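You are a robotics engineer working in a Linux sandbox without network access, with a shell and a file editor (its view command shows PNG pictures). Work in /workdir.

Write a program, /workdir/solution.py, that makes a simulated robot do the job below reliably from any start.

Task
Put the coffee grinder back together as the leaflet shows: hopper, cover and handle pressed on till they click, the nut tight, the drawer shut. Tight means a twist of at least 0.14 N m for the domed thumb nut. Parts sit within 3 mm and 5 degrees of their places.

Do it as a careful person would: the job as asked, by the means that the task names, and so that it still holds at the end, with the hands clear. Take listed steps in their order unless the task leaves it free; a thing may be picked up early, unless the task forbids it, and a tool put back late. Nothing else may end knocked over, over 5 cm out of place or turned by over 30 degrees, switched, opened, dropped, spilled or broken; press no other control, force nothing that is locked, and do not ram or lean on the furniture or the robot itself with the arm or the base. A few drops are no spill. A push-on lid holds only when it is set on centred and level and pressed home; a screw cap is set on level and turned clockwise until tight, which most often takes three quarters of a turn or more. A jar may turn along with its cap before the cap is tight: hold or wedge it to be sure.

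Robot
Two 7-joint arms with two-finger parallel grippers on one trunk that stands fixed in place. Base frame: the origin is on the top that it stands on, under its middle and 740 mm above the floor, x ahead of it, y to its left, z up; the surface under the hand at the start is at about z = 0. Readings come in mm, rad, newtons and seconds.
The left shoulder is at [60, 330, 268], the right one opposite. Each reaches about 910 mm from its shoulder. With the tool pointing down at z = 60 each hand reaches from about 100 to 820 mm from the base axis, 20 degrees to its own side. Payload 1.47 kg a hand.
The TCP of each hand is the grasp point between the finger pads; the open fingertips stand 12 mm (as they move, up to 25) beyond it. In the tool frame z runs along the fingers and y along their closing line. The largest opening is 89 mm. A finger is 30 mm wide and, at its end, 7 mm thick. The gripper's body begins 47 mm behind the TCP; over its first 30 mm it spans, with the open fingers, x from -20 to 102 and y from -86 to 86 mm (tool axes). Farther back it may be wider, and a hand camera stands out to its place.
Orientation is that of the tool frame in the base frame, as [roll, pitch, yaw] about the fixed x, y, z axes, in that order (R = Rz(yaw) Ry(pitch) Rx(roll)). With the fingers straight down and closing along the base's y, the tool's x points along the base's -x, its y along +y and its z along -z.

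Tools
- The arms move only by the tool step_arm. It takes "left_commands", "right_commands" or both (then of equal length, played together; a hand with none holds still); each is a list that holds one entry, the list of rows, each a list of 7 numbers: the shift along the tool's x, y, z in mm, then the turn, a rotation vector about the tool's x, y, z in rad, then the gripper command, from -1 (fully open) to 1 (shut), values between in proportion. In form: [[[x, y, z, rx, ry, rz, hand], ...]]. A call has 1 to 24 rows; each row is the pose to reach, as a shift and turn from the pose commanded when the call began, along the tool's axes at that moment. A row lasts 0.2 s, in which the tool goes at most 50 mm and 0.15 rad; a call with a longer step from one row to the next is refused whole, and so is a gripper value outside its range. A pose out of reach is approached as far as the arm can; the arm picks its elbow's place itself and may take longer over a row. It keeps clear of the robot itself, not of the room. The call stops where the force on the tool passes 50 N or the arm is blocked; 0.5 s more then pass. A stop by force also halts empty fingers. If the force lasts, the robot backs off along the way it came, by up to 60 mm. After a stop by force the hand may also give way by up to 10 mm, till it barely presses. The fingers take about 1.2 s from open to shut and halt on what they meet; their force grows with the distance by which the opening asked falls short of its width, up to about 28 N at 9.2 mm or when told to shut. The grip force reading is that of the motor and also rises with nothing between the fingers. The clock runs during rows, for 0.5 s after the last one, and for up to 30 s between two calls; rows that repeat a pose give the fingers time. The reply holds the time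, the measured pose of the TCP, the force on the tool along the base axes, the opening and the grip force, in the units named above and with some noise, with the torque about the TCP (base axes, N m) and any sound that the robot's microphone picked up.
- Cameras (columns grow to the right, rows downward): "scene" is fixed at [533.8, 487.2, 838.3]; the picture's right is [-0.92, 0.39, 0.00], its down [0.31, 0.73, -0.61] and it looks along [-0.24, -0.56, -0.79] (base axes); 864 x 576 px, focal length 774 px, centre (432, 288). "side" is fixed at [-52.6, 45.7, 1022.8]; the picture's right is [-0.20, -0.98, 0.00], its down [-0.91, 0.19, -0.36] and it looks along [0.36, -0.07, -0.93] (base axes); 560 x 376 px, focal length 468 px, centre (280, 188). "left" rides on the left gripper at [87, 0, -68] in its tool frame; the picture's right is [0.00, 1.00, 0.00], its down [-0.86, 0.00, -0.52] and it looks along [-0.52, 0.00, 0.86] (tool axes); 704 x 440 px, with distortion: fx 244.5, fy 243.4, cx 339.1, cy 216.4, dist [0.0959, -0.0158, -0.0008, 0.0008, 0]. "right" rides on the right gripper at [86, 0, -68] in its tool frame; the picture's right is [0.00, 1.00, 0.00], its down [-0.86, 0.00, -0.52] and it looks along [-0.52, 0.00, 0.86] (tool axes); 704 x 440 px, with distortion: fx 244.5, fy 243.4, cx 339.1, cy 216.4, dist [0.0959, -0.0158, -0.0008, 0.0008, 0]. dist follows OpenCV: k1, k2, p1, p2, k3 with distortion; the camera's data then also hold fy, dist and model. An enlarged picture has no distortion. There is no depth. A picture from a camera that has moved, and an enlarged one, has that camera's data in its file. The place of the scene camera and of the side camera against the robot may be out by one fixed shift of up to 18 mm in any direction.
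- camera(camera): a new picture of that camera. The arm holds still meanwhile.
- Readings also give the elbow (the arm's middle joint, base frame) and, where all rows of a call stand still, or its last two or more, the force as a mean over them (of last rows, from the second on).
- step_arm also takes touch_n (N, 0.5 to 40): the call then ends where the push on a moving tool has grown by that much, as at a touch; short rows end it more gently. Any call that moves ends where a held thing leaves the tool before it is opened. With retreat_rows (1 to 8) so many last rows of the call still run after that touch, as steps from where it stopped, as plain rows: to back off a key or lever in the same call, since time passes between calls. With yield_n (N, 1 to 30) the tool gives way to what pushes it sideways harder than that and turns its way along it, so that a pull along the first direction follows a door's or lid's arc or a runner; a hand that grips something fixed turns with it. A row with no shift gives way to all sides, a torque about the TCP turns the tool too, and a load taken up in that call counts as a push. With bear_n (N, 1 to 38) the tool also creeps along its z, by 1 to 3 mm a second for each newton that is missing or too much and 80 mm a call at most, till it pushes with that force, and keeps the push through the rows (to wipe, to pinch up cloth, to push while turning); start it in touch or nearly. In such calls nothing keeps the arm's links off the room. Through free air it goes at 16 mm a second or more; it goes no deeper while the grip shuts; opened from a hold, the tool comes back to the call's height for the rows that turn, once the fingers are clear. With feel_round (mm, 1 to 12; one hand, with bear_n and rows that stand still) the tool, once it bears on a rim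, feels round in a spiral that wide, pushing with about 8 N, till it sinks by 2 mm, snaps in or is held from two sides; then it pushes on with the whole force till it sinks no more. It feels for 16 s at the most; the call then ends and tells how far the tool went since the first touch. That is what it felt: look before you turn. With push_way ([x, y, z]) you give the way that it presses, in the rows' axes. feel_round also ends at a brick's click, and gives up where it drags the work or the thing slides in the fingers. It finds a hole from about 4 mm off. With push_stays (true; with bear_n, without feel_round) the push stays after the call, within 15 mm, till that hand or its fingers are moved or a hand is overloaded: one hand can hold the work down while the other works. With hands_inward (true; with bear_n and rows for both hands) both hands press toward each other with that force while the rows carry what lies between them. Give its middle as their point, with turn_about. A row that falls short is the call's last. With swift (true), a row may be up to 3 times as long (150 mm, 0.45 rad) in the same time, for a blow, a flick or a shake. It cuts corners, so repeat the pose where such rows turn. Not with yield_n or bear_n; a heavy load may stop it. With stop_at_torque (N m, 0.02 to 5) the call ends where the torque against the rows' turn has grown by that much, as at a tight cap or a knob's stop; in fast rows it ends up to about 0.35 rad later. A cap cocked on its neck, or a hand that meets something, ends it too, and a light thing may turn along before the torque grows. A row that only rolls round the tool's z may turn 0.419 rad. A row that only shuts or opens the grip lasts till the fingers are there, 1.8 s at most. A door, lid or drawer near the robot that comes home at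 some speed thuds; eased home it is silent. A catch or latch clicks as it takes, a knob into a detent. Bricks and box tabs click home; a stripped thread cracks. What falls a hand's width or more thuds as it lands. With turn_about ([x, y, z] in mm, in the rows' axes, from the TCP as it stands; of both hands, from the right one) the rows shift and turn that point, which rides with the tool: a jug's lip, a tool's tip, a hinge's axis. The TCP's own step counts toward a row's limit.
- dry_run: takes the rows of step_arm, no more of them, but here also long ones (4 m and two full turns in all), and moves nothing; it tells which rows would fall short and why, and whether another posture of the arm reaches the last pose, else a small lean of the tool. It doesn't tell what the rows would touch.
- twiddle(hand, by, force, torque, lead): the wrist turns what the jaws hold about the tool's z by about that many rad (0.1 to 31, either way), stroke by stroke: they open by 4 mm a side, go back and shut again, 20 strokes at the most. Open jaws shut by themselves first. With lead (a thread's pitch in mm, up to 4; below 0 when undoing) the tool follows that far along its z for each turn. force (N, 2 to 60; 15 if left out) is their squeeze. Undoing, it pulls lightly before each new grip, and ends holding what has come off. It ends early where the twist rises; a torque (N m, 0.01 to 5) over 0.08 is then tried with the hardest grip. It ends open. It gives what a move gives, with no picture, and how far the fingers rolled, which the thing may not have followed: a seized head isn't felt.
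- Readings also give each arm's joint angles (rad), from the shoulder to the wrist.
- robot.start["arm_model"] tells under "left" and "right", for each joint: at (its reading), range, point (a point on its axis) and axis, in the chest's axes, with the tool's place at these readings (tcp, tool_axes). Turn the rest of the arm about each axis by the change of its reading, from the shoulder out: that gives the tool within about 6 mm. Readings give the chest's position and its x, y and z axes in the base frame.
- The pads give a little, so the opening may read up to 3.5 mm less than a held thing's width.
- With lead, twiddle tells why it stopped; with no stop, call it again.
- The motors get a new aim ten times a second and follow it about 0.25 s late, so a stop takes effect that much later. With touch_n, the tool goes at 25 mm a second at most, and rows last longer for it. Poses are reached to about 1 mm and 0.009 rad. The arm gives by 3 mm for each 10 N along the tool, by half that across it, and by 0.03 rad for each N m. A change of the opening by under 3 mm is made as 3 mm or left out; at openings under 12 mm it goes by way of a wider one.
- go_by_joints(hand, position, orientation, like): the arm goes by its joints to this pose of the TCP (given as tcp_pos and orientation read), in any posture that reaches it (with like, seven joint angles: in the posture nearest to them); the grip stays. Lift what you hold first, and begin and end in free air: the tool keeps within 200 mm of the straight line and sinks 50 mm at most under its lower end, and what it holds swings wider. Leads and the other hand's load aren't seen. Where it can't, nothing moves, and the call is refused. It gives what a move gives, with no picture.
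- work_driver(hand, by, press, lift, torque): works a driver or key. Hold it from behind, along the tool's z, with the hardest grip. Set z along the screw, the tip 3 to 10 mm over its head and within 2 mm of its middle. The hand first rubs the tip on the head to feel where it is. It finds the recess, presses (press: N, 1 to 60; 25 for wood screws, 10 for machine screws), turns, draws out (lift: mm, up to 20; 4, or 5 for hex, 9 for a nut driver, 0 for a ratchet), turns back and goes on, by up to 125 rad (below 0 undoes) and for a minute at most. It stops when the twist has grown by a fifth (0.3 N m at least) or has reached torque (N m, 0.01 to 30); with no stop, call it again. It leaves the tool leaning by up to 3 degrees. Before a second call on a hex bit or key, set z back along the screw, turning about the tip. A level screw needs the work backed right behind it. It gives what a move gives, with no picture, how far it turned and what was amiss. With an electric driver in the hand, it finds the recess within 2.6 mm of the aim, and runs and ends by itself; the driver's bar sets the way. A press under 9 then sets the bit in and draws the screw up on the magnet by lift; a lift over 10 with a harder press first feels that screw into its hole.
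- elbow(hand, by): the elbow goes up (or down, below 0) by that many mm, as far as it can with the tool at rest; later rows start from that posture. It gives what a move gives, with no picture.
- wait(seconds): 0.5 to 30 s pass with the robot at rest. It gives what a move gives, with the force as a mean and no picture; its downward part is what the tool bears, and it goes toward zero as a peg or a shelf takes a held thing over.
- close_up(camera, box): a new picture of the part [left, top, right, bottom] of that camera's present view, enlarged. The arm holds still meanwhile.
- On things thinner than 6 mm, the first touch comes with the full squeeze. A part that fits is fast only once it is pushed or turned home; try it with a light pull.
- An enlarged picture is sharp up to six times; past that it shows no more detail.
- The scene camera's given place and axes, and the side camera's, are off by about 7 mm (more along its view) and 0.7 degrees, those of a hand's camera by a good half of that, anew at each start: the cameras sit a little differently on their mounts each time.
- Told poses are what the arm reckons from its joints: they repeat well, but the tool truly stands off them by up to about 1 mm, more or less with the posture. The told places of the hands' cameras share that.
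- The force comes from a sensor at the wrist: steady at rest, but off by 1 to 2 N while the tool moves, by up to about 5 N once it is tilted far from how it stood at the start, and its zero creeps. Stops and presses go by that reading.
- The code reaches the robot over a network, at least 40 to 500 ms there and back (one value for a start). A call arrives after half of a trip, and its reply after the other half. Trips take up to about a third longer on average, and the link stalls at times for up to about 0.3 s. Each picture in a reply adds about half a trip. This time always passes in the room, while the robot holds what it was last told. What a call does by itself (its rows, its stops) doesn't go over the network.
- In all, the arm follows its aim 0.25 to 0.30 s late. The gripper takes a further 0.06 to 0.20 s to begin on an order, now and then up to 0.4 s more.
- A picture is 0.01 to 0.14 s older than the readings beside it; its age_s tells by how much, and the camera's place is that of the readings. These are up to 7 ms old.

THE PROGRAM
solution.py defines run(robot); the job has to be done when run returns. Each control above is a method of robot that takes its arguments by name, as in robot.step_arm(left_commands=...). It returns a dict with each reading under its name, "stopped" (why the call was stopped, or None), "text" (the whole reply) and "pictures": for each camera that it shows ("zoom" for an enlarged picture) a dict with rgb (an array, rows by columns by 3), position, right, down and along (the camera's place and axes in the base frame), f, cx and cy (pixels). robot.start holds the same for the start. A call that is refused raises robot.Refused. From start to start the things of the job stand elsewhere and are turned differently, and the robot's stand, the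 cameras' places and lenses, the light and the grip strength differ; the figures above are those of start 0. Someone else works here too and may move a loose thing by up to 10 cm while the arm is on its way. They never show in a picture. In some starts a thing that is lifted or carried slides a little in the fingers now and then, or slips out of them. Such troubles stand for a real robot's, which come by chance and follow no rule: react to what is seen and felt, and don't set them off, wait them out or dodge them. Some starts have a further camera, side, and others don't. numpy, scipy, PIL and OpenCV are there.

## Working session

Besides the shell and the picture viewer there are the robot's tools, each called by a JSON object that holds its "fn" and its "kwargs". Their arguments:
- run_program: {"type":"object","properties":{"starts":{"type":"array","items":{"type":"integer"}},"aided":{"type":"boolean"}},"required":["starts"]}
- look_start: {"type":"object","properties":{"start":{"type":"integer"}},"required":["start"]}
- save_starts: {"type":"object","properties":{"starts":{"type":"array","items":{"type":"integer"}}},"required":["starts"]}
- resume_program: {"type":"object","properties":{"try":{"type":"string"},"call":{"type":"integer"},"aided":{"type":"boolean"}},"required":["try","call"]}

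Start 0 reads:
time: 0.0
left_tcp_pos: [390.7, -25.5, 390.4]
left_orientation: [3.142, 0.0, 3.141]
left_ft_force: [0.0, 0.0, 0.0]
left_torque: [0.0, 0.0, 0.0]
left_finger_gap: 88.7
left_grip_force: 0.2
left_joint angles: [0.777, 0.051, 0.047, 1.515, -0.002, 1.576, -2.318]
left_elbow: [106.1, 281.2, 558.2]
right_tcp_pos: [306.2, -347.2, 382.2]
right_orientation: [3.141, 0.0, -3.14]
right_ft_force: [0.0, 0.0, 0.0]
right_torque: [0.0, 0.0, 0.0]
right_finger_gap: 88.7
right_grip_force: 0.1
right_joint angles: [-0.925, -0.899, 0.44, 2.203, 0.347, 1.777, 2.574]
right_elbow: [-42.1, -157.0, 487.9]
chest position: [0.2, 0.1, 267.9]
chest axes: [[1.0, 0.0004, 0.0], [-0.0004, 1.0, 0.0], [0.0, 0.0, 1.0]]
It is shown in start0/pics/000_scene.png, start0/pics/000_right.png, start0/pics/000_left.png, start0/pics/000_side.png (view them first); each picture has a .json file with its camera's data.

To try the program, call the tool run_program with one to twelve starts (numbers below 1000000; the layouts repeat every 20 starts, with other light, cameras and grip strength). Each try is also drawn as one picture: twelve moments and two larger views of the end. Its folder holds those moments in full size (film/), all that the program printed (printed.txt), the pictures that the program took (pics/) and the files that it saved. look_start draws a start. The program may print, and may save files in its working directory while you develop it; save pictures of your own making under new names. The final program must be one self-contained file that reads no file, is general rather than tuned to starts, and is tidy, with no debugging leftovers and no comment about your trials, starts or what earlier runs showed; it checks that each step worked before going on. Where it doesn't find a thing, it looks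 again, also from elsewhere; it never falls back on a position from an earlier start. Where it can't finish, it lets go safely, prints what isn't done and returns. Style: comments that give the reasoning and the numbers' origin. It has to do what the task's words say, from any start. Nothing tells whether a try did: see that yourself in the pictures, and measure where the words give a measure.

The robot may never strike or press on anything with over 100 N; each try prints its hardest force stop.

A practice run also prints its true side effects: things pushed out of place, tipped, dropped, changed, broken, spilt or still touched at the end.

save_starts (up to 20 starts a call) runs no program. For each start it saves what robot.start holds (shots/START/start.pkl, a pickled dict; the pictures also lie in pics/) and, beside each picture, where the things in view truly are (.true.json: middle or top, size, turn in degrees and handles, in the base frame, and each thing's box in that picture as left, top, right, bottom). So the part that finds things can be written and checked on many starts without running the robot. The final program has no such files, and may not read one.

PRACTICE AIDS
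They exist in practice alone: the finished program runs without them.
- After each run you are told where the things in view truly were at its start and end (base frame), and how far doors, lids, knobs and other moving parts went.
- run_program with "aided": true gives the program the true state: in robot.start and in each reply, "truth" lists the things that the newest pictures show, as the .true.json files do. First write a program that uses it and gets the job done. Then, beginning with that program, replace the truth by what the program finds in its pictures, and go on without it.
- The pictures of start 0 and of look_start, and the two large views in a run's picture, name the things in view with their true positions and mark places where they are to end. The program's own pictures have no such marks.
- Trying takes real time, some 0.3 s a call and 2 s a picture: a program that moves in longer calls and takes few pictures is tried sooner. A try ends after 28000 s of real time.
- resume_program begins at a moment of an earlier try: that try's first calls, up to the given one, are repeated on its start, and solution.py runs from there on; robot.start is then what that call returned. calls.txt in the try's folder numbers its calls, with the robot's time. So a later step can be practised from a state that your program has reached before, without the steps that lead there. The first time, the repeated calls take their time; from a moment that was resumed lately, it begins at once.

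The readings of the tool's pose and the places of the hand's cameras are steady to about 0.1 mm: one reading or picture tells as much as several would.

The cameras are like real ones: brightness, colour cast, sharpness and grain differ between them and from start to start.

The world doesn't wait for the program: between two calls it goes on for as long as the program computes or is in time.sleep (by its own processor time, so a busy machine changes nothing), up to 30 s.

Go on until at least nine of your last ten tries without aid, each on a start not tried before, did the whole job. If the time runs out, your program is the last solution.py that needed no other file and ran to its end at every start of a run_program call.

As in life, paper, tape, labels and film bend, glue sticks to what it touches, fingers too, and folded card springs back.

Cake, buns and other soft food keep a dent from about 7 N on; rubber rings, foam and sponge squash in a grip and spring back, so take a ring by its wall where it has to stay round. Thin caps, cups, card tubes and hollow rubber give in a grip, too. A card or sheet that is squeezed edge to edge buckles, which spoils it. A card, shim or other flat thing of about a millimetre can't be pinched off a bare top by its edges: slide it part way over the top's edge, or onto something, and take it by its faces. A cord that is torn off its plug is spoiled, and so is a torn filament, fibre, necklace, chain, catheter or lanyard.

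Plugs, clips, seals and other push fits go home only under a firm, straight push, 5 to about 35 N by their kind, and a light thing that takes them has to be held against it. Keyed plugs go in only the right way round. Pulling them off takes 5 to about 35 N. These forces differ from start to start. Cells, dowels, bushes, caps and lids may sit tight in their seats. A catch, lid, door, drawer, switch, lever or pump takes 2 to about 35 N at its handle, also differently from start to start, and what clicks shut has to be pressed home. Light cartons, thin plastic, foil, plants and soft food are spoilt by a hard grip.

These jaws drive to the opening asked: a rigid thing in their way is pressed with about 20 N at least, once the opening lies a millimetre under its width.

```bash
cd /workdir; ls -laR . | head -50; for f in start0/pics/*.json; do echo $f; cat $f; echo; done; nproc; free -g; python3 -c "import cv2, scipy, numpy; print(cv2.__version__, scipy.__version__, numpy.__version__)"
```

```text
.:
total 16
drwxr-xr-x  4 agent agent 4096 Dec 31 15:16 .
drwxr-xr-x 22 root  root  4096 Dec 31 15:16 ..
drwxr-xr-x  2 agent agent 4096 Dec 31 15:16 pics
drwxr-xr-x  3 agent agent 4096 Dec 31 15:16 start0

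./pics:
total 8
drwxr-xr-x 2 agent agent 4096 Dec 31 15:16 .
drwxr-xr-x 4 agent agent 4096 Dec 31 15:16 ..

./start0:
total 12
drwxr-xr-x 3 agent agent 4096 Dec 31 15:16 .
drwxr-xr-x 4 agent agent 4096 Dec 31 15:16 ..
drwxr-xr-x 2 agent agent 4096 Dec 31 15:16 pics

./start0/pics:
total 2060
drwxr-xr-x 2 agent agent   4096 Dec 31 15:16 .
drwxr-xr-x 3 agent agent   4096 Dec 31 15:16 ..
-rw-r--r-- 1 agent agent    268 Jan  1  1970 000_left.json
-rw-r--r-- 1 agent agent 450241 Jan  1  1970 000_left.png
-rw-r--r-- 1 agent agent    273 Jan  1  1970 000_right.json
-rw-r--r-- 1 agent agent 430654 Jan  1  1970 000_right.png
-rw-r--r-- 1 agent agent    194 Jan  1  1970 000_scene.json
-rw-r--r-- 1 agent agent 883230 Jan  1  1970 000_scene.png
-rw-r--r-- 1 agent agent    195 Jan  1  1970 000_side.json
-rw-r--r-- 1 agent agent 312968 Jan  1  1970 000_side.png
start0/pics/000_left.json
{"position": [303.7, -26.5, 458.8], "right": [0.0007, 1.0, 0.0007], "down": [0.8555, -0.001, 0.518], "along": [0.518, 0.0001, -0.8555], "f": 244.5, "cx": 339.1, "cy": 216.4, "fy": 243.4, "dist": [0.0959, -0.0158, -0.0008, 0.0008, 0], "model": "radial", "age_s": 0.056}
start0/pics/000_right.json
{"position": [219.2, -347.0, 452.1], "right": [-0.0001, 1.0, 0.0014], "down": [0.8557, -0.0005, 0.5175], "along": [0.5175, 0.0013, -0.8557], "f": 244.5, "cx": 339.1, "cy": 216.4, "fy": 243.4, "dist": [0.0959, -0.0158, -0.0008, 0.0008, 0], "model": "radial", "age_s": 0.031}
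start0/pics/000_scene.json
{"position": [533.8, 487.2, 838.3], "right": [-0.9219, 0.3874, 0.0], "down": [0.307, 0.7305, -0.6099], "along": [-0.2363, -0.5623, -0.7924], "f": 774.2, "cx": 432.0, "cy": 288.0, "age_s": 0.116}
start0/pics/000_side.json
{"position": [-52.6, 45.7, 1022.8], "right": [-0.2043, -0.9789, 0.0], "down": [-0.912, 0.1904, -0.3632], "along": [0.3556, -0.0742, -0.9317], "f": 468.5, "cx": 280.0, "cy": 188.0, "age_s": 0.099}
2
               total        used        free      shared  buff/cache   available
Mem:               3           0           3           0           0           3
Swap:              0           0           0
4.12.0 1.16.1 2.3.5
```

View /workdir/start0/pics/000_scene.png

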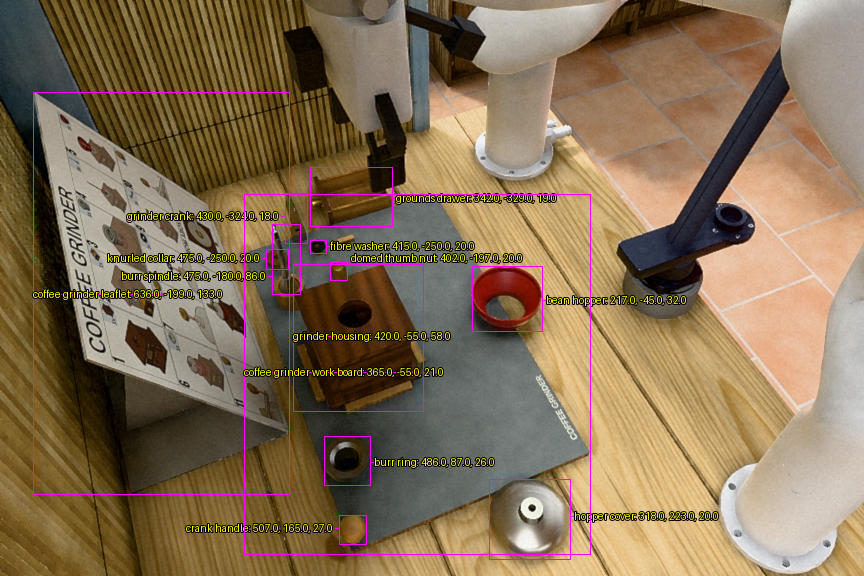

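View /workdir/start0/pics/000_right.png

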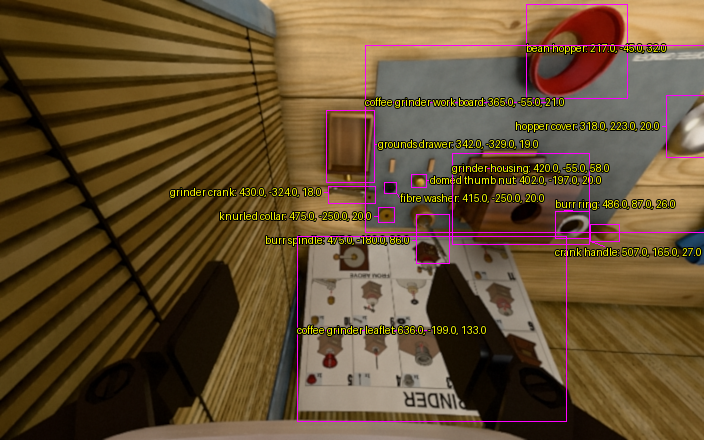

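View /workdir/start0/pics/000_left.png

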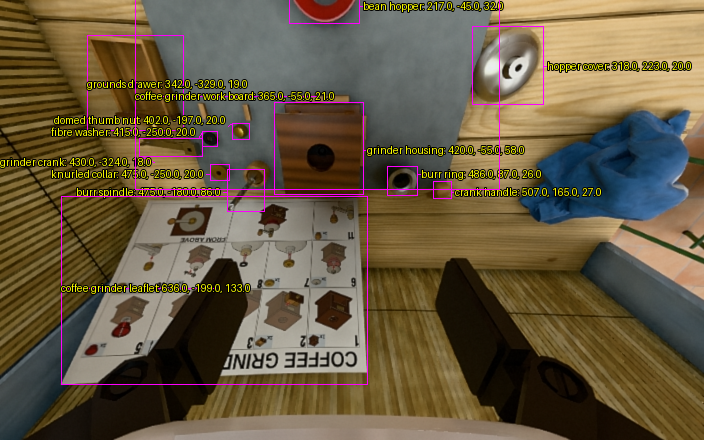

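View /workdir/start0/pics/000_side.png

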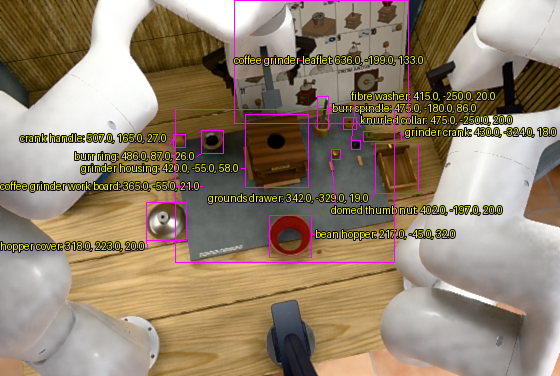

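{"fn": "save_starts", "kwargs": {"starts": [0,1,2,3,4,5,6,7,8,9,10,11,12,13,14,15,16,17,18,19]}}

```text
shots/0: start.pkl, pics/000_scene.true.json, pics/000_right.true.json, pics/000_left.true.json, pics/000_side.true.json
shots/1: start.pkl, pics/000_scene.true.json, pics/000_right.true.json, pics/000_left.true.json, pics/000_side.true.json
shots/2: start.pkl, pics/000_scene.true.json, pics/000_right.true.json, pics/000_left.true.json, pics/000_side.true.json
shots/3: start.pkl, pics/000_scene.true.json, pics/000_right.true.json, pics/000_left.true.json, pics/000_side.true.json
shots/4: start.pkl, pics/000_scene.true.json, pics/000_right.true.json, pics/000_left.true.json, pics/000_side.true.json
shots/5: start.pkl, pics/000_scene.true.json, pics/000_right.true.json, pics/000_left.true.json, pics/000_side.true.json
shots/6: start.pkl, pics/000_scene.true.json, pics/000_right.true.json, pics/000_left.true.json, pics/000_side.true.json
shots/7: start.pkl, pics/000_scene.true.json, pics/000_right.true.json, pics/000_left.true.json, pics/000_side.true.json
shots/8: start.pkl, pics/000_scene.true.json, pics/000_right.true.json, pics/000_left.true.json, pics/000_side.true.json
shots/9: start.pkl, pics/000_scene.true.json, pics/000_right.true.json, pics/000_left.true.json, pics/000_side.true.json
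shots/10: start.pkl, pics/000_scene.true.json, pics/000_right.true.json, pics/000_left.true.json, pics/000_side.true.json
shots/11: start.pkl, pics/000_scene.true.json, pics/000_right.true.json, pics/000_left.true.json, pics/000_side.true.json
shots/12: start.pkl, pics/000_scene.true.json, pics/000_right.true.json, pics/000_left.true.json, pics/000_side.true.json
shots/13: start.pkl, pics/000_scene.true.json, pics/000_right.true.json, pics/000_left.true.json, pics/000_side.true.json
shots/14: start.pkl, pics/000_scene.true.json, pics/000_right.true.json, pics/000_left.true.json, pics/000_side.true.json
shots/15: start.pkl, pics/000_scene.true.json, pics/000_right.true.json, pics/000_left.true.json, pics/000_side.true.json
shots/16: start.pkl, pics/000_scene.true.json, pics/000_right.true.json, pics/000_left.true.json, pics/000_side.true.json
shots/17: start.pkl, pics/000_scene.true.json, pics/000_right.true.json, pics/000_left.true.json, pics/000_side.true.json
shots/18: start.pkl, pics/000_scene.true.json, pics/000_right.true.json, pics/000_left.true.json, pics/000_side.true.json
shots/19: start.pkl, pics/000_scene.true.json, pics/000_right.true.json, pics/000_left.true.json, pics/000_side.true.json
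```

```bash
cd /workdir; ls shots/0 shots/0/pics shots/1/pics; cat shots/0/pics/000_scene.true.json; echo; python3 -c "
import pickle
d=pickle.load(open('shots/0/start.pkl','rb'))
for k,v in d.items():
    if k=='pictures':
        for c,p in v.items(): print(c,{a:(b if a!='rgb' else b.shape) for a,b in p.items()})
    else: print(k,':',v)
"
```

```text
shots/0:
pics
start.pkl

shots/0/pics:
000_left.json
000_left.png
000_left.true.json
000_right.json
000_right.png
000_right.true.json
000_scene.json
000_scene.png
000_scene.true.json
000_side.json
000_side.png
000_side.true.json

shots/1/pics:
000_left.json
000_left.png
000_left.true.json
000_right.json
000_right.png
000_right.true.json
000_scene.json
000_scene.png
000_scene.true.json
000_side.json
000_side.png
000_side.true.json
{"time_s": 0.0, "things": [{"name": "grounds drawer", "centre": [342.0, -329.0, 19.0], "size": [80.0, 117.0, 38.0], "yaw": 88.0, "tilt": 0, "foot_top_z": [0.0, 38.0], "box": [310, 167, 392, 226]}, {"name": "burr ring", "centre": [486.0, 87.0, 26.0], "size": [52.0, 52.0, 32.0], "yaw": -170.0, "tilt": 0, "foot_top_z": [10.0, 42.0], "box": [324, 436, 370, 485]}, {"name": "burr spindle", "centre": [475.0, -180.0, 86.0], "size": [28.0, 28.0, 152.0], "yaw": -90.0, "tilt": 0, "foot_top_z": [10.0, 162.0], "box": [272, 224, 300, 294]}, {"name": "knurled collar", "centre": [475.0, -250.0, 20.0], "size": [30.0, 30.0, 8.0], "yaw": -90.0, "tilt": 0, "foot_top_z": [16.0, 25.0], "box": [266, 249, 288, 269]}, {"name": "fibre washer", "centre": [415.0, -250.0, 20.0], "size": [22.0, 22.0, 4.0], "yaw": -90.0, "tilt": 0, "foot_top_z": [18.0, 22.0], "box": [310, 240, 326, 253]}, {"name": "grinder crank", "centre": [430.0, -324.0, 18.0], "size": [94.0, 20.0, 24.0], "yaw": -95.0, "tilt": 7, "foot_top_z": [0.0, 36.0],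 "box": [285, 193, 307, 243]}, {"name": "bean hopper", "centre": [217.0, -45.0, 32.0], "size": [92.0, 92.0, 43.0], "yaw": 67.0, "tilt": 0, "foot_top_z": [10.0, 53.0], "box": [472, 266, 542, 331]}, {"name": "hopper cover", "centre": [318.0, 223.0, 20.0], "size": [92.0, 92.0, 37.0], "yaw": -85.0, "tilt": 2, "foot_top_z": [0.0, 40.0], "box": [489, 479, 570, 559]}, {"name": "domed thumb nut", "centre": [402.0, -197.0, 20.0], "size": [22.0, 22.0, 19.0], "yaw": -85.0, "tilt": 0, "foot_top_z": [10.0, 29.0], "box": [330, 262, 347, 280]}, {"name": "crank handle", "centre": [507.0, 165.0, 27.0], "size": [29.0, 29.0, 34.0], "yaw": -77.0, "tilt": 0, "foot_top_z": [10.0, 44.0], "box": [339, 515, 366, 544]}, {"name": "grinder housing", "centre": [420.0, -55.0, 58.0], "size": [124.0, 124.0, 95.0], "yaw": -90.0, "tilt": 0, "foot_top_z": [10.0, 105.0], "box": [293, 264, 423, 411]}, {"name": "coffee grinder work board", "centre": [365.0, -55.0, 21.0], "size": [470.0, 300.0, 41.0], "yaw": -90.0, "tilt": 0, "foot_top_z": [0.0, 41.0], "box": [244, 194, 590, 554]}, {"name": "coffee grinder leaflet", "centre": [636.0, -199.0, 133.0], "size": [420.0, 193.0, 265.0], "yaw": -89.0, "tilt": 0, "foot_top_z": [0.0, 265.0], "box": [33, 92, 289, 494]}]}
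stopped : None
text : time: 0.0
left_tcp_pos: [390.7, -25.5, 390.4]
left_orientation: [3.142, 0.0, 3.141]
left_ft_force: [0.0, 0.0, 0.0]
left_torque: [0.0, 0.0, 0.0]
left_finger_gap: 88.7
left_grip_force: 0.2
left_joint angles: [0.777, 0.051, 0.047, 1.515, -0.002, 1.576, -2.318]
left_elbow: [106.1, 281.2, 558.2]
right_tcp_pos: [306.2, -347.2, 382.2]
right_orientation: [3.141, 0.0, -3.14]
right_ft_force: [0.0, 0.0, 0.0]
right_torque: [0.0, 0.0, 0.0]
right_finger_gap: 88.7
right_grip_force: 0.1
right_joint angles: [-0.925, -0.899, 0.44, 2.203, 0.347, 1.777, 2.574]
right_elbow: [-42.1, -157.0, 487.9]
chest position: [0.2, 0.1, 267.9]
chest axes: [[1.0, 0.0004, 0.0], [-0.0004, 1.0, 0.0], [0.0, 0.0, 1.0]]
time : 0.0
left_tcp_pos : [390.7, -25.5, 390.4]
left_orientation : [3.142, 0.0, 3.141]
left_ft_force : [0.0, 0.0, 0.0]
left_torque : [0.0, 0.0, 0.0]
left_finger_gap : 88.7
left_grip_force : 0.2
left_joint angles : [0.777, 0.051, 0.047, 1.515, -0.002, 1.576, -2.318]
left_elbow : [106.1, 281.2, 558.2]
right_tcp_pos : [306.2, -347.2, 382.2]
right_orientation : [3.141, 0.0, -3.14]
right_ft_force : [0.0, 0.0, 0.0]
right_torque : [0.0, 0.0, 0.0]
right_finger_gap : 88.7
right_grip_force : 0.1
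right_joint angles : [-0.925, -0.899, 0.44, 2.203, 0.347, 1.777, 2.574]
right_elbow : [-42.1, -157.0, 487.9]
chest position : [0.2, 0.1, 267.9]
chest axes : [[1.0, 0.0004, 0.0], [-0.0004, 1.0, 0.0], [0.0, 0.0, 1.0]]
scene {'position': array([533.8, 487.2, 838.3]), 'right': array([-0.9219,  0.3874,  0.    ]), 'down': array([ 0.307 ,  0.7305, -0.6099]), 'along': array([-0.2363, -0.5623, -0.7924]), 'f': 774.2, 'cx': 432.0, 'cy': 288.0, 'age_s': 0.116, 'rgb': (576, 864, 3)}
right {'position': array([ 219.2, -347. ,  452.1]), 'right': array([-1.0e-04,  1.0e+00,  1.4e-03]), 'down': array([ 8.557e-01, -5.000e-04,  5.175e-01]), 'along': array([ 0.5175,  0.0013, -0.8557]), 'f': 244.5, 'cx': 339.1, 'cy': 216.4, 'fy': 243.4, 'dist': array([ 0.0959, -0.0158, -0.0008,  0.0008,  0.    ]), 'model': 'radial', 'age_s': 0.031, 'rgb': (440, 704, 3)}
left {'position': array([303.7, -26.5, 458.8]), 'right': array([7.e-04, 1.e+00, 7.e-04]), 'down': array([ 0.8555, -0.001 ,  0.518 ]), 'along': array([ 5.180e-01,  1.000e-04, -8.555e-01]), 'f': 244.5, 'cx': 339.1, 'cy': 216.4, 'fy': 243.4, 'dist': array([ 0.0959, -0.0158, -0.0008,  0.0008,  0.    ]), 'model': 'radial', 'age_s': 0.056, 'rgb': (440, 704, 3)}
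side {'position': array([ -52.6,   45.7, 1022.8]), 'right': array([-0.2043, -0.9789,  0.    ]), 'down': array([-0.912 ,  0.1904, -0.3632]), 'along': array([ 0.3556, -0.0742, -0.9317]), 'f': 468.5, 'cx': 280.0, 'cy': 188.0, 'age_s': 0.099, 'rgb': (376, 560, 3)}
arm_model : {'left': {'at': [0.77685, 0.05096, 0.04677, 1.51495, -0.00227, 1.57516, -2.31832], 'range': [[-3.05433, 3.05433], [-2.02458, 2.05949], [-3.05433, 3.05433], [-0.05236, 3.15905], [-3.05433, 3.05433], [-1.65806, 3.10669], [-3.05433, 3.05433]], 'point': [[60.0, 330.0, 0.0], [60.0, 330.0, 0.0], [70.6, 319.5, 292.7], [106.3, 281.1, 290.0], [338.9, 30.3, 369.2], [338.9, 30.3, 369.2], [390.6, -25.5, 272.2]], 'axis': [[0.0, 0.0, -1.0], [0.701, 0.7132, 0.0], [-0.0363, 0.0357, -0.9987], [0.7335, 0.6797, -0.0024], [-0.6797, 0.7335, -0.005], [0.7335, 0.6797, -0.0001], [-0.0003, 0.0004, 1.0]], 'slides': [False, False, False, False, False, False, False], 'tcp': [390.7, -25.6, 122.4], 'tool_axes': [[-1.0, 0.0002, -0.0003], [0.0002, 1.0, -0.0004], [0.0003, -0.0004, -1.0]]}, 'right': {'at': [-0.92468, -0.89919, 0.43912, 2.20208, 0.34697, 1.77744, 2.57454], 'range': [[-3.05433, 3.05433], [-2.02458, 2.05949], [-3.05433, 3.05433], [-0.05236, 3.15905], [-3.05433, 3.05433], [-1.65806, 3.10669], [-3.05433, 3.05433]], 'point': [[60.0, -330.0, 0.0], [60.0, -330.0, 0.0], [-78.1, -146.9, 182.3], [-42.5, -157.0, 219.5], [241.9, -306.7, 361.0], [241.9, -306.7, 361.0], [306.0, -347.4, 264.0]], 'axis': [[0.0, 0.0, 1.0], [0.7984, 0.6021, 0.0], [-0.4714, 0.6251, 0.6222], [0.5634, 0.7562, -0.3328], [0.8259, -0.5252, 0.2049], [0.5366, 0.8439, 0.0], [-0.0003, 0.0002, -1.0]], 'slides': [False, False, False, False, False, False, False], 'tcp': [306.0, -347.4, 114.2], 'tool_axes': [[-1.0, -0.0006, 0.0003], [-0.0006, 1.0, 0.0002], [-0.0003, 0.0002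, -1.0]]}}
```

```bash
cd /workdir; mkdir -p v; python3 -c "
import pickle,cv2,numpy as np
for g in range(5):
  ims=[]
  for s in range(g*4,g*4+4):
    d=pickle.load(open(f'shots/{s}/start.pkl','rb'))
    im=d['pictures']['scene']['rgb'][:,:,::-1].copy()
    print(s,list(d['pictures']),im.shape,d['left_tcp_pos'],d['right_tcp_pos'],d['pictures']['scene']['position'], d['chest position'] if 'chest position' in d else None)
    cv2.putText(im,str(s),(10,30),0,1,(0,255,0),2)
    ims.append(im)
  cv2.imwrite(f'v/scenes{g}.png',np.vstack([np.hstack(ims[:2]),np.hstack(ims[2:])]))
"
```

```text
0 ['scene', 'right', 'left', 'side'] (576, 864, 3) [390.7, -25.5, 390.4] [306.2, -347.2, 382.2] [533.8 487.2 838.3] [0.2, 0.1, 267.9]
1 ['scene', 'right', 'left', 'side'] (576, 864, 3) [387.0, -60.8, 292.8] [320.7, -391.0, 357.2] [-82.4  -6.6 767.3] [-0.1, -0.1, 268.2]
2 ['scene', 'right', 'left', 'side'] (576, 864, 3) [384.9, 72.4, 333.3] [211.9, -581.1, 308.1] [506.2 525.4 751.9] [0.1, -0.2, 268.0]
3 ['scene', 'right', 'left', 'side'] (576, 864, 3) [462.6, -8.9, 303.0] [303.9, -348.1, 356.2] [104.6 687.3 629.1] [-0.0, -0.0, 268.0]
4 ['scene', 'right', 'left', 'side'] (576, 864, 3) [390.4, -23.3, 360.0] [336.5, -317.6, 371.0] [-100.2  256.1  860.3] [0.0, 0.0, 268.0]
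5 ['scene', 'right', 'left', 'side'] (576, 864, 3) [392.0, 4.3, 391.7] [201.5, -588.1, 352.0] [-165.4  248.5  866.4] [-0.1, -0.0, 268.0]
6 ['scene', 'right', 'left', 'side'] (576, 864, 3) [462.9, 3.2, 334.8] [365.4, -389.5, 352.9] [382.3 488.  778.8] [-0.1, -0.1, 267.9]
7 ['scene', 'right', 'left', 'side'] (576, 864, 3) [515.3, 11.6, 329.3] [314.8, -339.2, 334.0] [343.9 588.4 764.2] [0.0, -0.1, 268.2]
8 ['scene', 'right', 'left', 'side'] (576, 864, 3) [319.2, 27.8, 397.0] [331.4, -322.6, 358.8] [586.2 555.1 734.4] [-0.1, 0.0, 268.1]
9 ['scene', 'right', 'left', 'side'] (576, 864, 3) [384.4, -76.2, 366.7] [186.8, -711.0, 267.5] [-238.3  222.9  859.4] [0.1, 0.1, 267.9]
10 ['scene', 'right', 'left', 'side'] (576, 864, 3) [462.2, 23.4, 323.5] [400.1, -353.4, 289.1] [-33.5 327.3 856.1] [0.0, -0.2, 268.1]
11 ['scene', 'right', 'left', 'side'] (576, 864, 3) [319.2, 31.1, 368.8] [317.9, -229.2, 375.6] [-79.9   6.1 769.4] [-0.1, -0.1, 268.1]
12 ['scene', 'right', 'left', 'side'] (576, 864, 3) [385.4, 68.0, 291.8] [372.9, -273.8, 329.6] [-103.3   68.  1024. ] [0.0, 0.1, 267.9]
13 ['scene', 'right', 'left', 'side'] (576, 864, 3) [317.8, -40.4, 396.9] [390.2, -364.1, 317.6] [-84.6  -2.5 765.2] [-0.1, -0.1, 267.8]
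14 ['scene', 'right', 'left', 'side'] (576, 864, 3) [387.0, 59.0, 289.6] [320.9, -224.1, 373.6] [-79.   -5.7 770.2] [-0.0, 0.0, 267.8]
15 ['scene', 'right', 'left', 'side'] (576, 864, 3) [386.4, 62.4, 313.5] [197.8, -589.3, 342.8] [473.8 433.6 815.7] [-0.0, -0.2, 268.0]
16 ['scene', 'right', 'left', 'side'] (576, 864, 3) [391.1, -26.1, 381.0] [351.5, -402.0, 324.4] [435.5 669.7 623.7] [-0.0, -0.1, 268.0]
17 ['scene', 'right', 'left', 'side'] (576, 864, 3) [387.1, 61.7, 328.8] [414.2, -337.4, 303.5] [551.4 587.6 702.7] [0.1, 0.0, 267.9]
18 ['scene', 'right', 'left', 'side'] (576, 864, 3) [462.9, 22.6, 311.7] [380.5, -349.5, 347.4] [335.2 641.8 624.3] [-0.0, -0.1, 267.8]
19 ['scene', 'right', 'left', 'side'] (576, 864, 3) [391.6, -1.8, 385.8] [350.3, -302.4, 328.7] [ 89.  679.7 538.9] [-0.0, 0.1, 268.2]
```

View /workdir/v/scenes0.png

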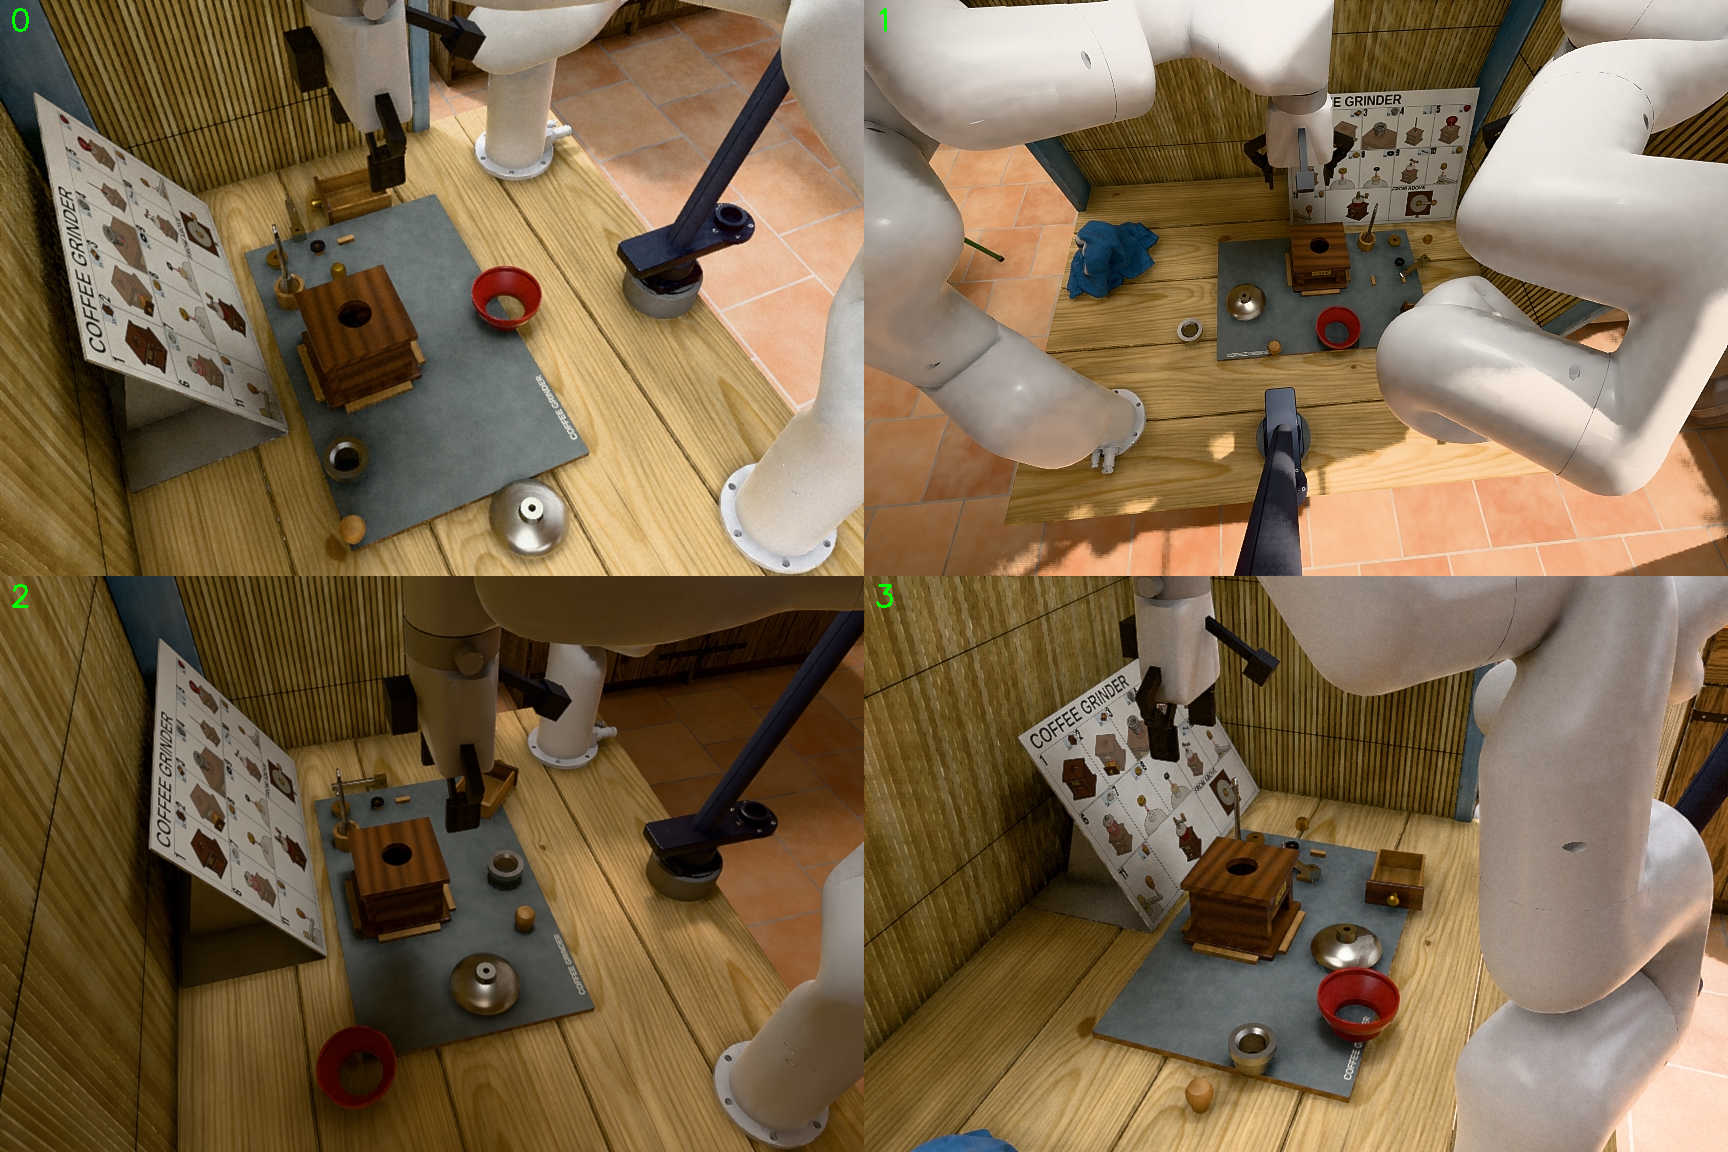

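View /workdir/v/scenes1.png

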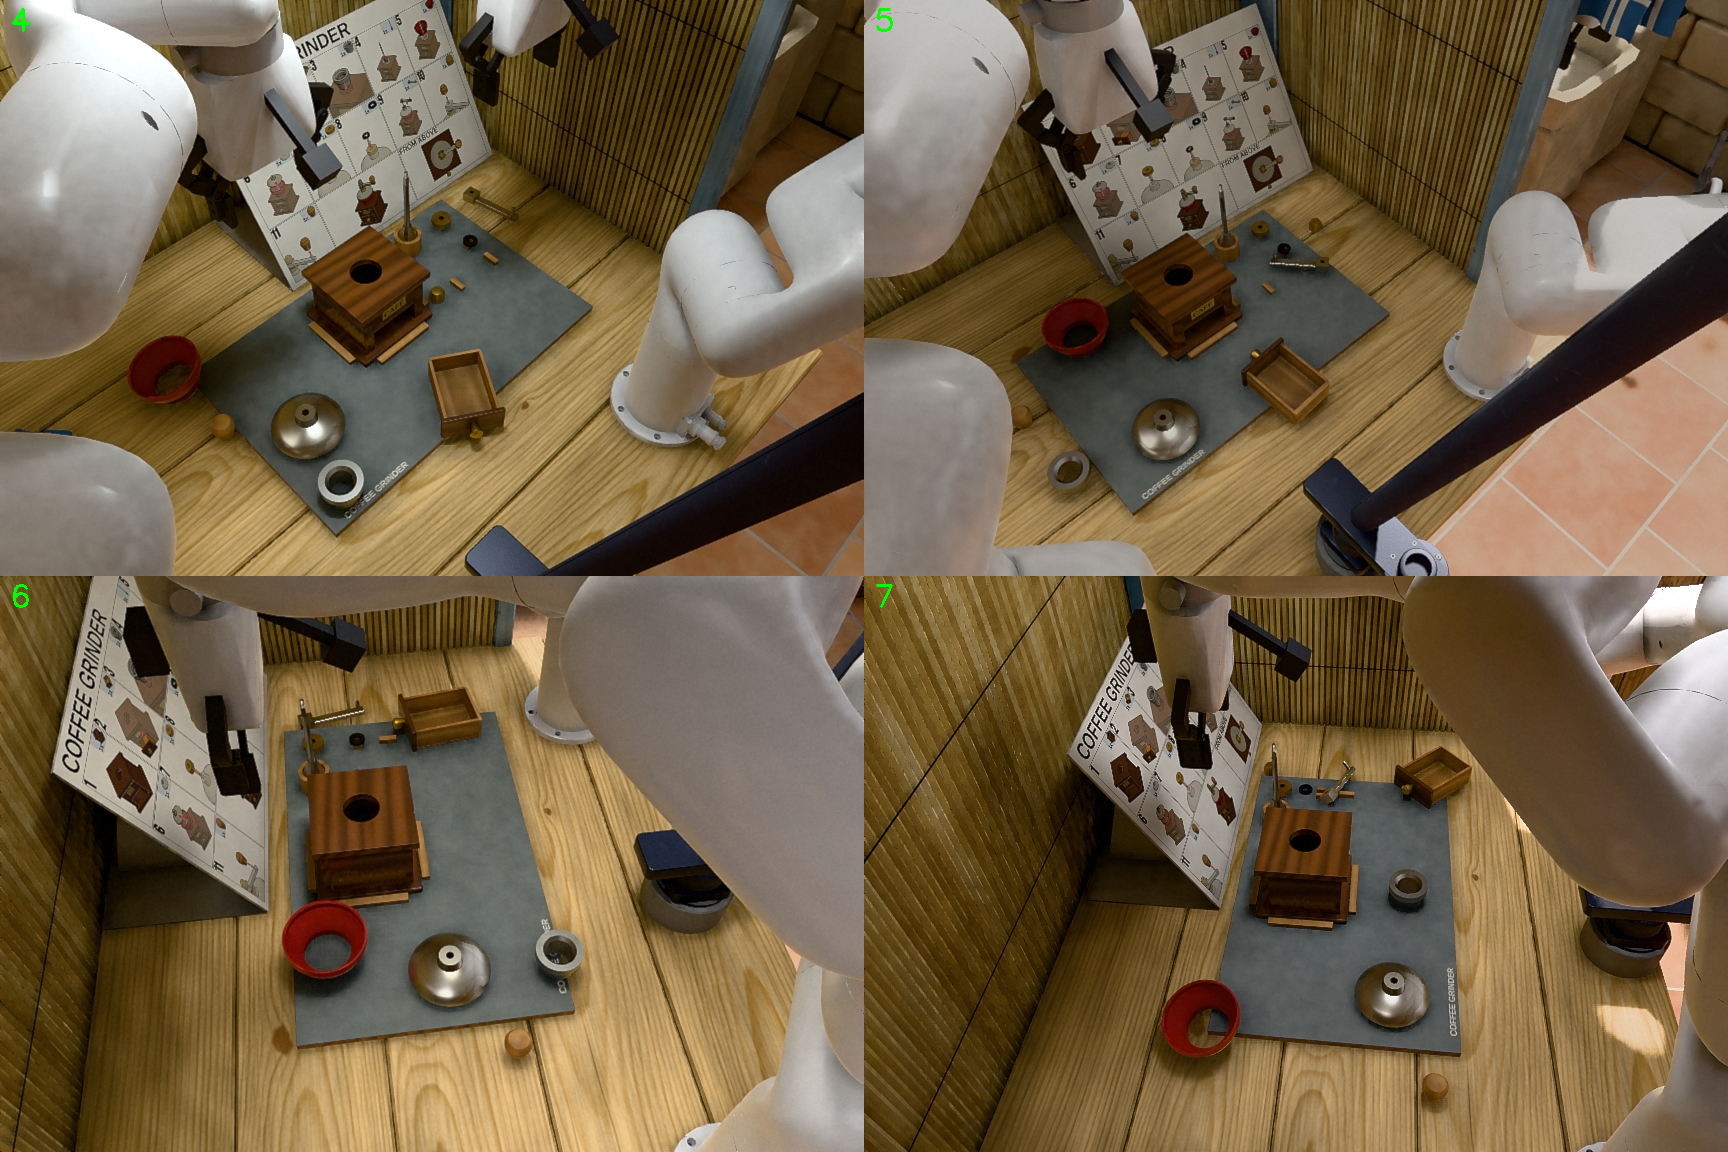

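```bash
cd /workdir; python3 -c "
import json,glob
T={}
for s in range(20):
  th={}
  for f in glob.glob(f'shots/{s}/pics/*.true.json'):
    for t in json.load(open(f))['things']: th[t['name']]=t
  T[s]=th
names=sorted({n for s in T for n in T[s]})
for n in names:
  print(n)
  for s in T:
    if n in T[s]:
      t=T[s][n]; print('  ',s,*[int(x) for x in t['centre']],'|',*[int(x) for x in t['size']],'|',int(t['yaw']),t['tilt'],*[int(x) for x in t['foot_top_z']])
"
```

```text
bean hopper
   0 217 -45 32 | 92 92 43 | 67 0 10 53
   1 202 -128 32 | 92 92 43 | -155 0 10 53
   2 522 196 27 | 92 92 43 | 158 10 -4 58
   3 233 74 32 | 92 92 43 | 90 0 10 53
   4 518 97 27 | 92 92 43 | 125 10 -5 59
   5 486 88 32 | 92 92 43 | 23 0 10 53
   6 425 26 32 | 92 92 43 | 165 0 10 53
   7 516 180 27 | 92 92 43 | -87 12 -7 62
   8 510 114 32 | 92 92 43 | 116 0 10 53
   9 337 167 22 | 92 92 43 | 28 0 0 43
   10 522 113 30 | 92 92 43 | -130 19 -11 72
   11 274 237 22 | 92 92 43 | 10 0 0 43
   12 407 204 27 | 92 92 43 | -105 11 -5 59
   13 413 118 32 | 92 92 43 | 113 0 10 53
   14 495 211 26 | 92 92 43 | 55 10 -6 59
   15 464 174 32 | 92 92 43 | 26 0 10 53
   16 473 113 32 | 92 92 43 | -157 0 10 53
   17 519 176 27 | 92 92 43 | -17 12 -7 62
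   18 415 96 32 | 92 92 43 | -179 0 10 53
   19 506 120 32 | 92 92 43 | -45 0 10 53
blue hand towelTraceback (most recent call last):
  File "<string>", line 14, in <module>
    t=T[s][n]; print('  ',s,*[int(x) for x in t['centre']],'|',*[int(x) for x in t['size']],'|',int(t['yaw']),t['tilt'],*[int(x) for x in t['foot_top_z']])
                                                                                 ~^^^^^^^^
KeyError: 'size'
```

```bash
cd /workdir; python3 -c "
import json,glob
T={}
for s in range(20):
  th={}
  for f in glob.glob(f'shots/{s}/pics/*.true.json'):
    for t in json.load(open(f))['things']: th[t['name']]=t
  T[s]=th
names=sorted({n for s in T for n in T[s]})
print(names)
for n in names:
  if n in ('bean hopper',): continue
  print(n)
  out=[]
  for s in T:
    if n in T[s]:
      t=T[s][n]
      if 'size' not in t: 
         if s<4: print(t)
         continue
      out.append(f'{s}:'+','.join(str(int(x)) for x in t['centre'])+f' y{int(t[\"yaw\"])} t{t[\"tilt\"]}')
  print('   ',t.get('size'),' | '.join(out))
"
```

```text
['bean hopper', 'blue hand towel', 'burr ring', 'burr spindle', 'coffee grinder leaflet', 'coffee grinder work board', 'crank handle', 'domed thumb nut', 'fibre washer', 'grinder crank', 'grinder housing', 'grounds drawer', 'hopper cover', 'knurled collar', 'little blue t-shirt', 'orange hand towel']
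blue hand towel
{'name': 'blue hand towel', 'centre': [208.0, -487.0, 585.0], 'corners': [[70.0, -480.0, 710.0], [68.0, -499.0, 706.0], [345.0, -495.0, 581.0], [343.0, -480.0, 694.0]], 'top_z': 721.0, 'own_corners': [[335.0, -486.0, 433.0], [98.0, -479.0, 444.0], [73.0, -489.0, 456.0], [343.0, -495.0, 461.0]], 'lies_open': 0.06}
    None 
burr ring
    [52.0, 52.0, 32.0] 0:486,87,26 y-170 t0 | 1:230,183,16 y-176 t0 | 2:261,-55,26 y-142 t0 | 3:326,165,26 y12 t0 | 4:248,41,26 y-17 t0 | 5:307,210,16 y-54 t0 | 6:173,72,26 y12 t0 | 7:279,-48,26 y119 t0 | 8:296,13,26 y159 t0 | 9:172,152,16 y-123 t0 | 10:217,-71,26 y1 t0 | 11:186,39,23 y60 t75 | 12:186,92,26 y40 t0 | 13:249,189,16 y4 t0 | 14:233,165,26 y30 t0 | 15:298,-11,26 y0 t0 | 16:203,-74,22 y66 t23 | 17:372,226,16 y150 t0 | 18:293,32,26 y-114 t0 | 19:305,77,26 y-173 t0
burr spindle
    [28.0, 28.0, 152.0] 0:475,-180,86 y-90 t0 | 1:425,-230,86 y-90 t0 | 2:475,-180,86 y-90 t0 | 3:475,-180,86 y-90 t0 | 4:475,-280,86 y-90 t0 | 5:475,-180,86 y-90 t0 | 6:425,-230,86 y-90 t0 | 7:475,-180,86 y-90 t0 | 8:475,-180,86 y-90 t0 | 9:425,-230,86 y-90 t0 | 10:475,-180,86 y-90 t0 | 11:475,-180,86 y-90 t0 | 12:425,-180,86 y-90 t0 | 13:425,-230,86 y-90 t0 | 14:475,-180,86 y-90 t0 | 15:475,-180,86 y-90 t0 | 16:475,-230,86 y-90 t0 | 17:475,-180,86 y-90 t0 | 18:475,-180,86 y-90 t0 | 19:475,-180,86 y-90 t0
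coffee grinder leaflet
    [420.0, 193.0, 265.0] 0:636,-199,133 y-89 t0 | 1:587,-263,133 y-91 t0 | 2:633,-193,133 y-90 t0 | 3:630,-220,133 y-90 t0 | 4:630,-320,133 y-90 t0 | 5:635,-218,133 y-91 t0 | 6:586,-257,133 y-91 t0 | 7:630,-220,133 y-90 t0 | 8:632,-204,133 y-89 t0 | 9:585,-256,133 y-88 t0 | 10:628,-218,133 y-90 t0 | 11:630,-220,133 y-90 t0 | 12:580,-220,133 y-90 t0 | 13:584,-269,133 y-92 t0 | 14:630,-223,133 y-89 t0 | 15:630,-220,133 y-90 t0 | 16:630,-270,133 y-90 t0 | 17:637,-176,133 y-89 t0 | 18:637,-109,133 y-91 t0 | 19:630,-220,133 y-90 t0
coffee grinder work board
    [470.0, 300.0, 41.0] 0:365,-55,21 y-90 t0 | 1:315,-105,21 y-90 t0 | 2:365,-55,21 y-90 t0 | 3:365,-55,21 y-90 t0 | 4:365,-155,21 y-90 t0 | 5:365,-55,21 y-90 t0 | 6:315,-105,21 y-90 t0 | 7:365,-55,21 y-90 t0 | 8:365,-55,21 y-90 t0 | 9:315,-105,21 y-90 t0 | 10:365,-55,21 y-90 t0 | 11:365,-55,21 y-90 t0 | 12:315,-55,21 y-90 t0 | 13:315,-105,21 y-90 t0 | 14:365,-55,21 y-90 t0 | 15:365,-55,21 y-90 t0 | 16:365,-105,21 y-90 t0 | 17:365,-55,21 y-90 t0 | 18:365,-55,21 y-90 t0 | 19:365,-55,21 y-90 t0
crank handle
    [29.0, 29.0, 34.0] 0:507,165,27 y-77 t0 | 1:175,7,27 y109 t0 | 2:262,36,27 y101 t0 | 3:360,230,17 y-49 t0 | 4:413,92,17 y12 t0 | 5:424,217,17 y49 t0 | 6:236,163,17 y17 t0 | 7:248,229,17 y-38 t0 | 8:241,-103,27 y163 t0 | 9:152,-60,17 y53 t0 | 10:327,225,17 y42 t0 | 11:483,38,27 y86 t0 | 12:211,178,27 y82 t0 | 13:186,160,17 y-74 t0 | 14:281,-55,27 y31 t0 | 15:278,203,17 y34 t0 | 16:310,-104,27 y101 t0 | 17:282,234,17 y-90 t0 | 18:414,195,17 y-42 t0 | 19:235,-77,27 y142 t0
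domed thumb nut
    [22.0, 22.0, 19.0] 0:402,-197,20 y-85 t0 | 1:432,-389,10 y73 t0 | 2:420,-180,20 y-90 t0 | 3:426,-339,10 y94 t0 | 4:378,-244,20 y-83 t0 | 5:429,-333,10 y-153 t0 | 6:370,-230,20 y-90 t0 | 7:502,-309,10 y-59 t0 | 8:401,-164,20 y89 t0 | 9:352,-394,10 y-146 t0 | 10:439,-303,10 y36 t0 | 11:478,-339,10 y135 t0 | 12:363,-160,20 y-25 t0 | 13:370,-230,20 y-90 t0 | 14:388,-330,10 y-139 t0 | 15:477,-312,10 y-23 t0 | 16:403,-366,10 y34 t0 | 17:487,-314,10 y94 t0 | 18:475,-329,10 y-103 t0 | 19:474,-332,10 y34 t0
fibre washer
    [22.0, 22.0, 4.0] 0:415,-250,20 y-90 t0 | 1:365,-300,20 y-90 t0 | 2:415,-250,20 y-90 t0 | 3:415,-250,20 y-90 t0 | 4:415,-350,20 y-90 t0 | 5:415,-250,20 y-90 t0 | 6:365,-300,20 y-90 t0 | 7:439,-258,12 y-91 t0 | 8:415,-250,20 y-90 t0 | 9:365,-300,20 y-90 t0 | 10:415,-250,20 y-90 t0 | 11:415,-250,20 y-90 t0 | 12:365,-250,20 y-90 t0 | 13:365,-300,20 y-90 t0 | 14:415,-250,20 y-90 t0 | 15:415,-250,20 y-90 t0 | 16:415,-300,20 y-90 t0 | 17:415,-250,20 y-90 t0 | 18:415,-250,20 y-90 t0 | 19:415,-250,20 y-90 t0
grinder crank
    [94.0, 20.0, 24.0] 0:430,-324,18 y-95 t7 | 1:350,-333,24 y124 t13 | 2:435,-307,9 y-5 t90 | 3:393,-208,27 y-38 t13 | 4:453,-438,12 y-170 t0 | 5:373,-245,30 y43 t0 | 6:397,-364,12 y-169 t0 | 7:389,-271,24 y-112 t42 | 8:385,-347,12 y-109 t0 | 9:312,-240,22 y178 t0 | 10:394,-149,22 y10 t0 | 11:373,-210,30 y-90 t0 | 12:325,-284,22 y-30 t0 | 13:323,-260,30 y-90 t0 | 14:373,-210,30 y-90 t0 | 15:390,-203,26 y-113 t5 | 16:373,-260,30 y-90 t0 | 17:393,-271,22 y-180 t0 | 18:394,-311,18 y-39 t11 | 19:406,-278,22 y112 t0
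grinder housing
    [124.0, 124.0, 95.0] 0:420,-55,58 y-90 t0 | 1:370,-105,58 y-90 t0 | 2:420,-55,58 y-90 t0 | 3:420,-55,58 y-90 t0 | 4:420,-155,58 y-90 t0 | 5:420,-55,58 y-90 t0 | 6:370,-105,58 y-90 t0 | 7:420,-55,58 y-90 t0 | 8:420,-55,58 y-90 t0 | 9:370,-105,58 y-90 t0 | 10:420,-55,58 y-90 t0 | 11:420,-55,58 y-90 t0 | 12:370,-55,58 y-90 t0 | 13:370,-105,58 y-90 t0 | 14:420,-55,58 y-90 t0 | 15:420,-55,58 y-90 t0 | 16:420,-105,58 y-90 t0 | 17:420,-55,58 y-90 t0 | 18:420,-55,58 y-90 t0 | 19:420,-55,58 y-90 t0
grounds drawer
    [80.0, 117.0, 38.0] 0:342,-329,19 y88 t0 | 1:208,-317,29 y177 t0 | 2:233,-240,29 y-43 t0 | 3:241,-196,29 y-175 t0 | 4:231,-147,29 y-122 t0 | 5:229,-83,29 y94 t0 | 6:256,-319,29 y98 t0 | 7:243,-288,29 y134 t0 | 8:209,-241,28 y88 t10 | 9:212,-352,28 y-136 t8 | 10:279,-308,27 y50 t8 | 11:273,-180,29 y37 t0 | 12:183,-63,29 y160 t0 | 13:200,-278,29 y-34 t0 | 14:265,-170,29 y-36 t0 | 15:253,-246,29 y107 t0 | 16:226,-227,29 y98 t0 | 17:252,-94,29 y165 t0 | 18:243,-253,29 y52 t0 | 19:292,-242,29 y-124 t0
hopper cover
    [92.0, 92.0, 37.0] 0:318,223,20 y-85 t2 | 1:293,65,29 y-90 t0 | 2:343,115,29 y-90 t0 | 3:276,-43,29 y-88 t0 | 4:343,15,29 y-90 t0 | 5:280,81,29 y-180 t0 | 6:293,65,29 y-90 t0 | 7:297,112,29 y81 t0 | 8:301,238,19 y-165 t0 | 9:183,-144,29 y-176 t0 | 10:274,47,29 y81 t0 | 11:507,147,27 y-55 t13 | 12:293,115,29 y-90 t0 | 13:181,-48,29 y-116 t0 | 14:294,54,29 y172 t0 | 15:343,115,29 y-90 t0 | 16:229,173,20 y135 t2 | 17:367,72,29 y94 t0 | 18:274,-83,29 y-138 t0 | 19:346,194,26 y-96 t11
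knurled collar
    [30.0, 30.0, 8.0] 0:475,-250,20 y-90 t0 | 1:425,-300,20 y-90 t0 | 2:475,-250,20 y-90 t0 | 3:475,-250,20 y-90 t0 | 4:475,-350,20 y-90 t0 | 5:475,-250,20 y-90 t0 | 6:425,-300,20 y-90 t0 | 7:475,-250,20 y-90 t0 | 8:475,-250,20 y-90 t0 | 9:425,-300,20 y-90 t0 | 10:475,-250,20 y-90 t0 | 11:475,-250,20 y-90 t0 | 12:425,-250,20 y-90 t0 | 13:425,-300,20 y-90 t0 | 14:475,-250,20 y-90 t0 | 15:475,-250,20 y-90 t0 | 16:475,-300,20 y-90 t0 | 17:475,-250,20 y-90 t0 | 18:475,-250,20 y-90 t0 | 19:475,-250,20 y-90 t0
little blue t-shirt
    None 
orange hand towel
    None 
```

Create /workdir/solution.py:
```python
import numpy as np
from PIL import Image


def run(robot):
    r = robot.close_up(camera="scene", box=[220, 0, 500, 290])
    print(r["text"])
    print({k: v for k, v in r["pictures"]["zoom"].items() if k != "rgb"}, r["pictures"]["zoom"]["rgb"].shape)
    # left hand to look at the leaflet
    r = robot.go_by_joints(hand="right", position=[250, -480, 380], orientation=[3.142, 0, 3.142])
    print(r["text"])
    r = robot.go_by_joints(hand="left", position=[470, -170, 300], orientation=[3.142, 0.0, 3.142])
    print(r["text"])
    r = robot.step_arm(left_commands=[[[0, 0, 0, 0, -0.1 * i, 0, -1] for i in range(1, 3)]])
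    print(r["text"], list(r["pictures"]), list(r))
    r = robot.camera(camera="left")
    print(r["text"], list(r))
    print(r.get("truth"))
```

```text
New file created successfully at /workdir/solution.py
```

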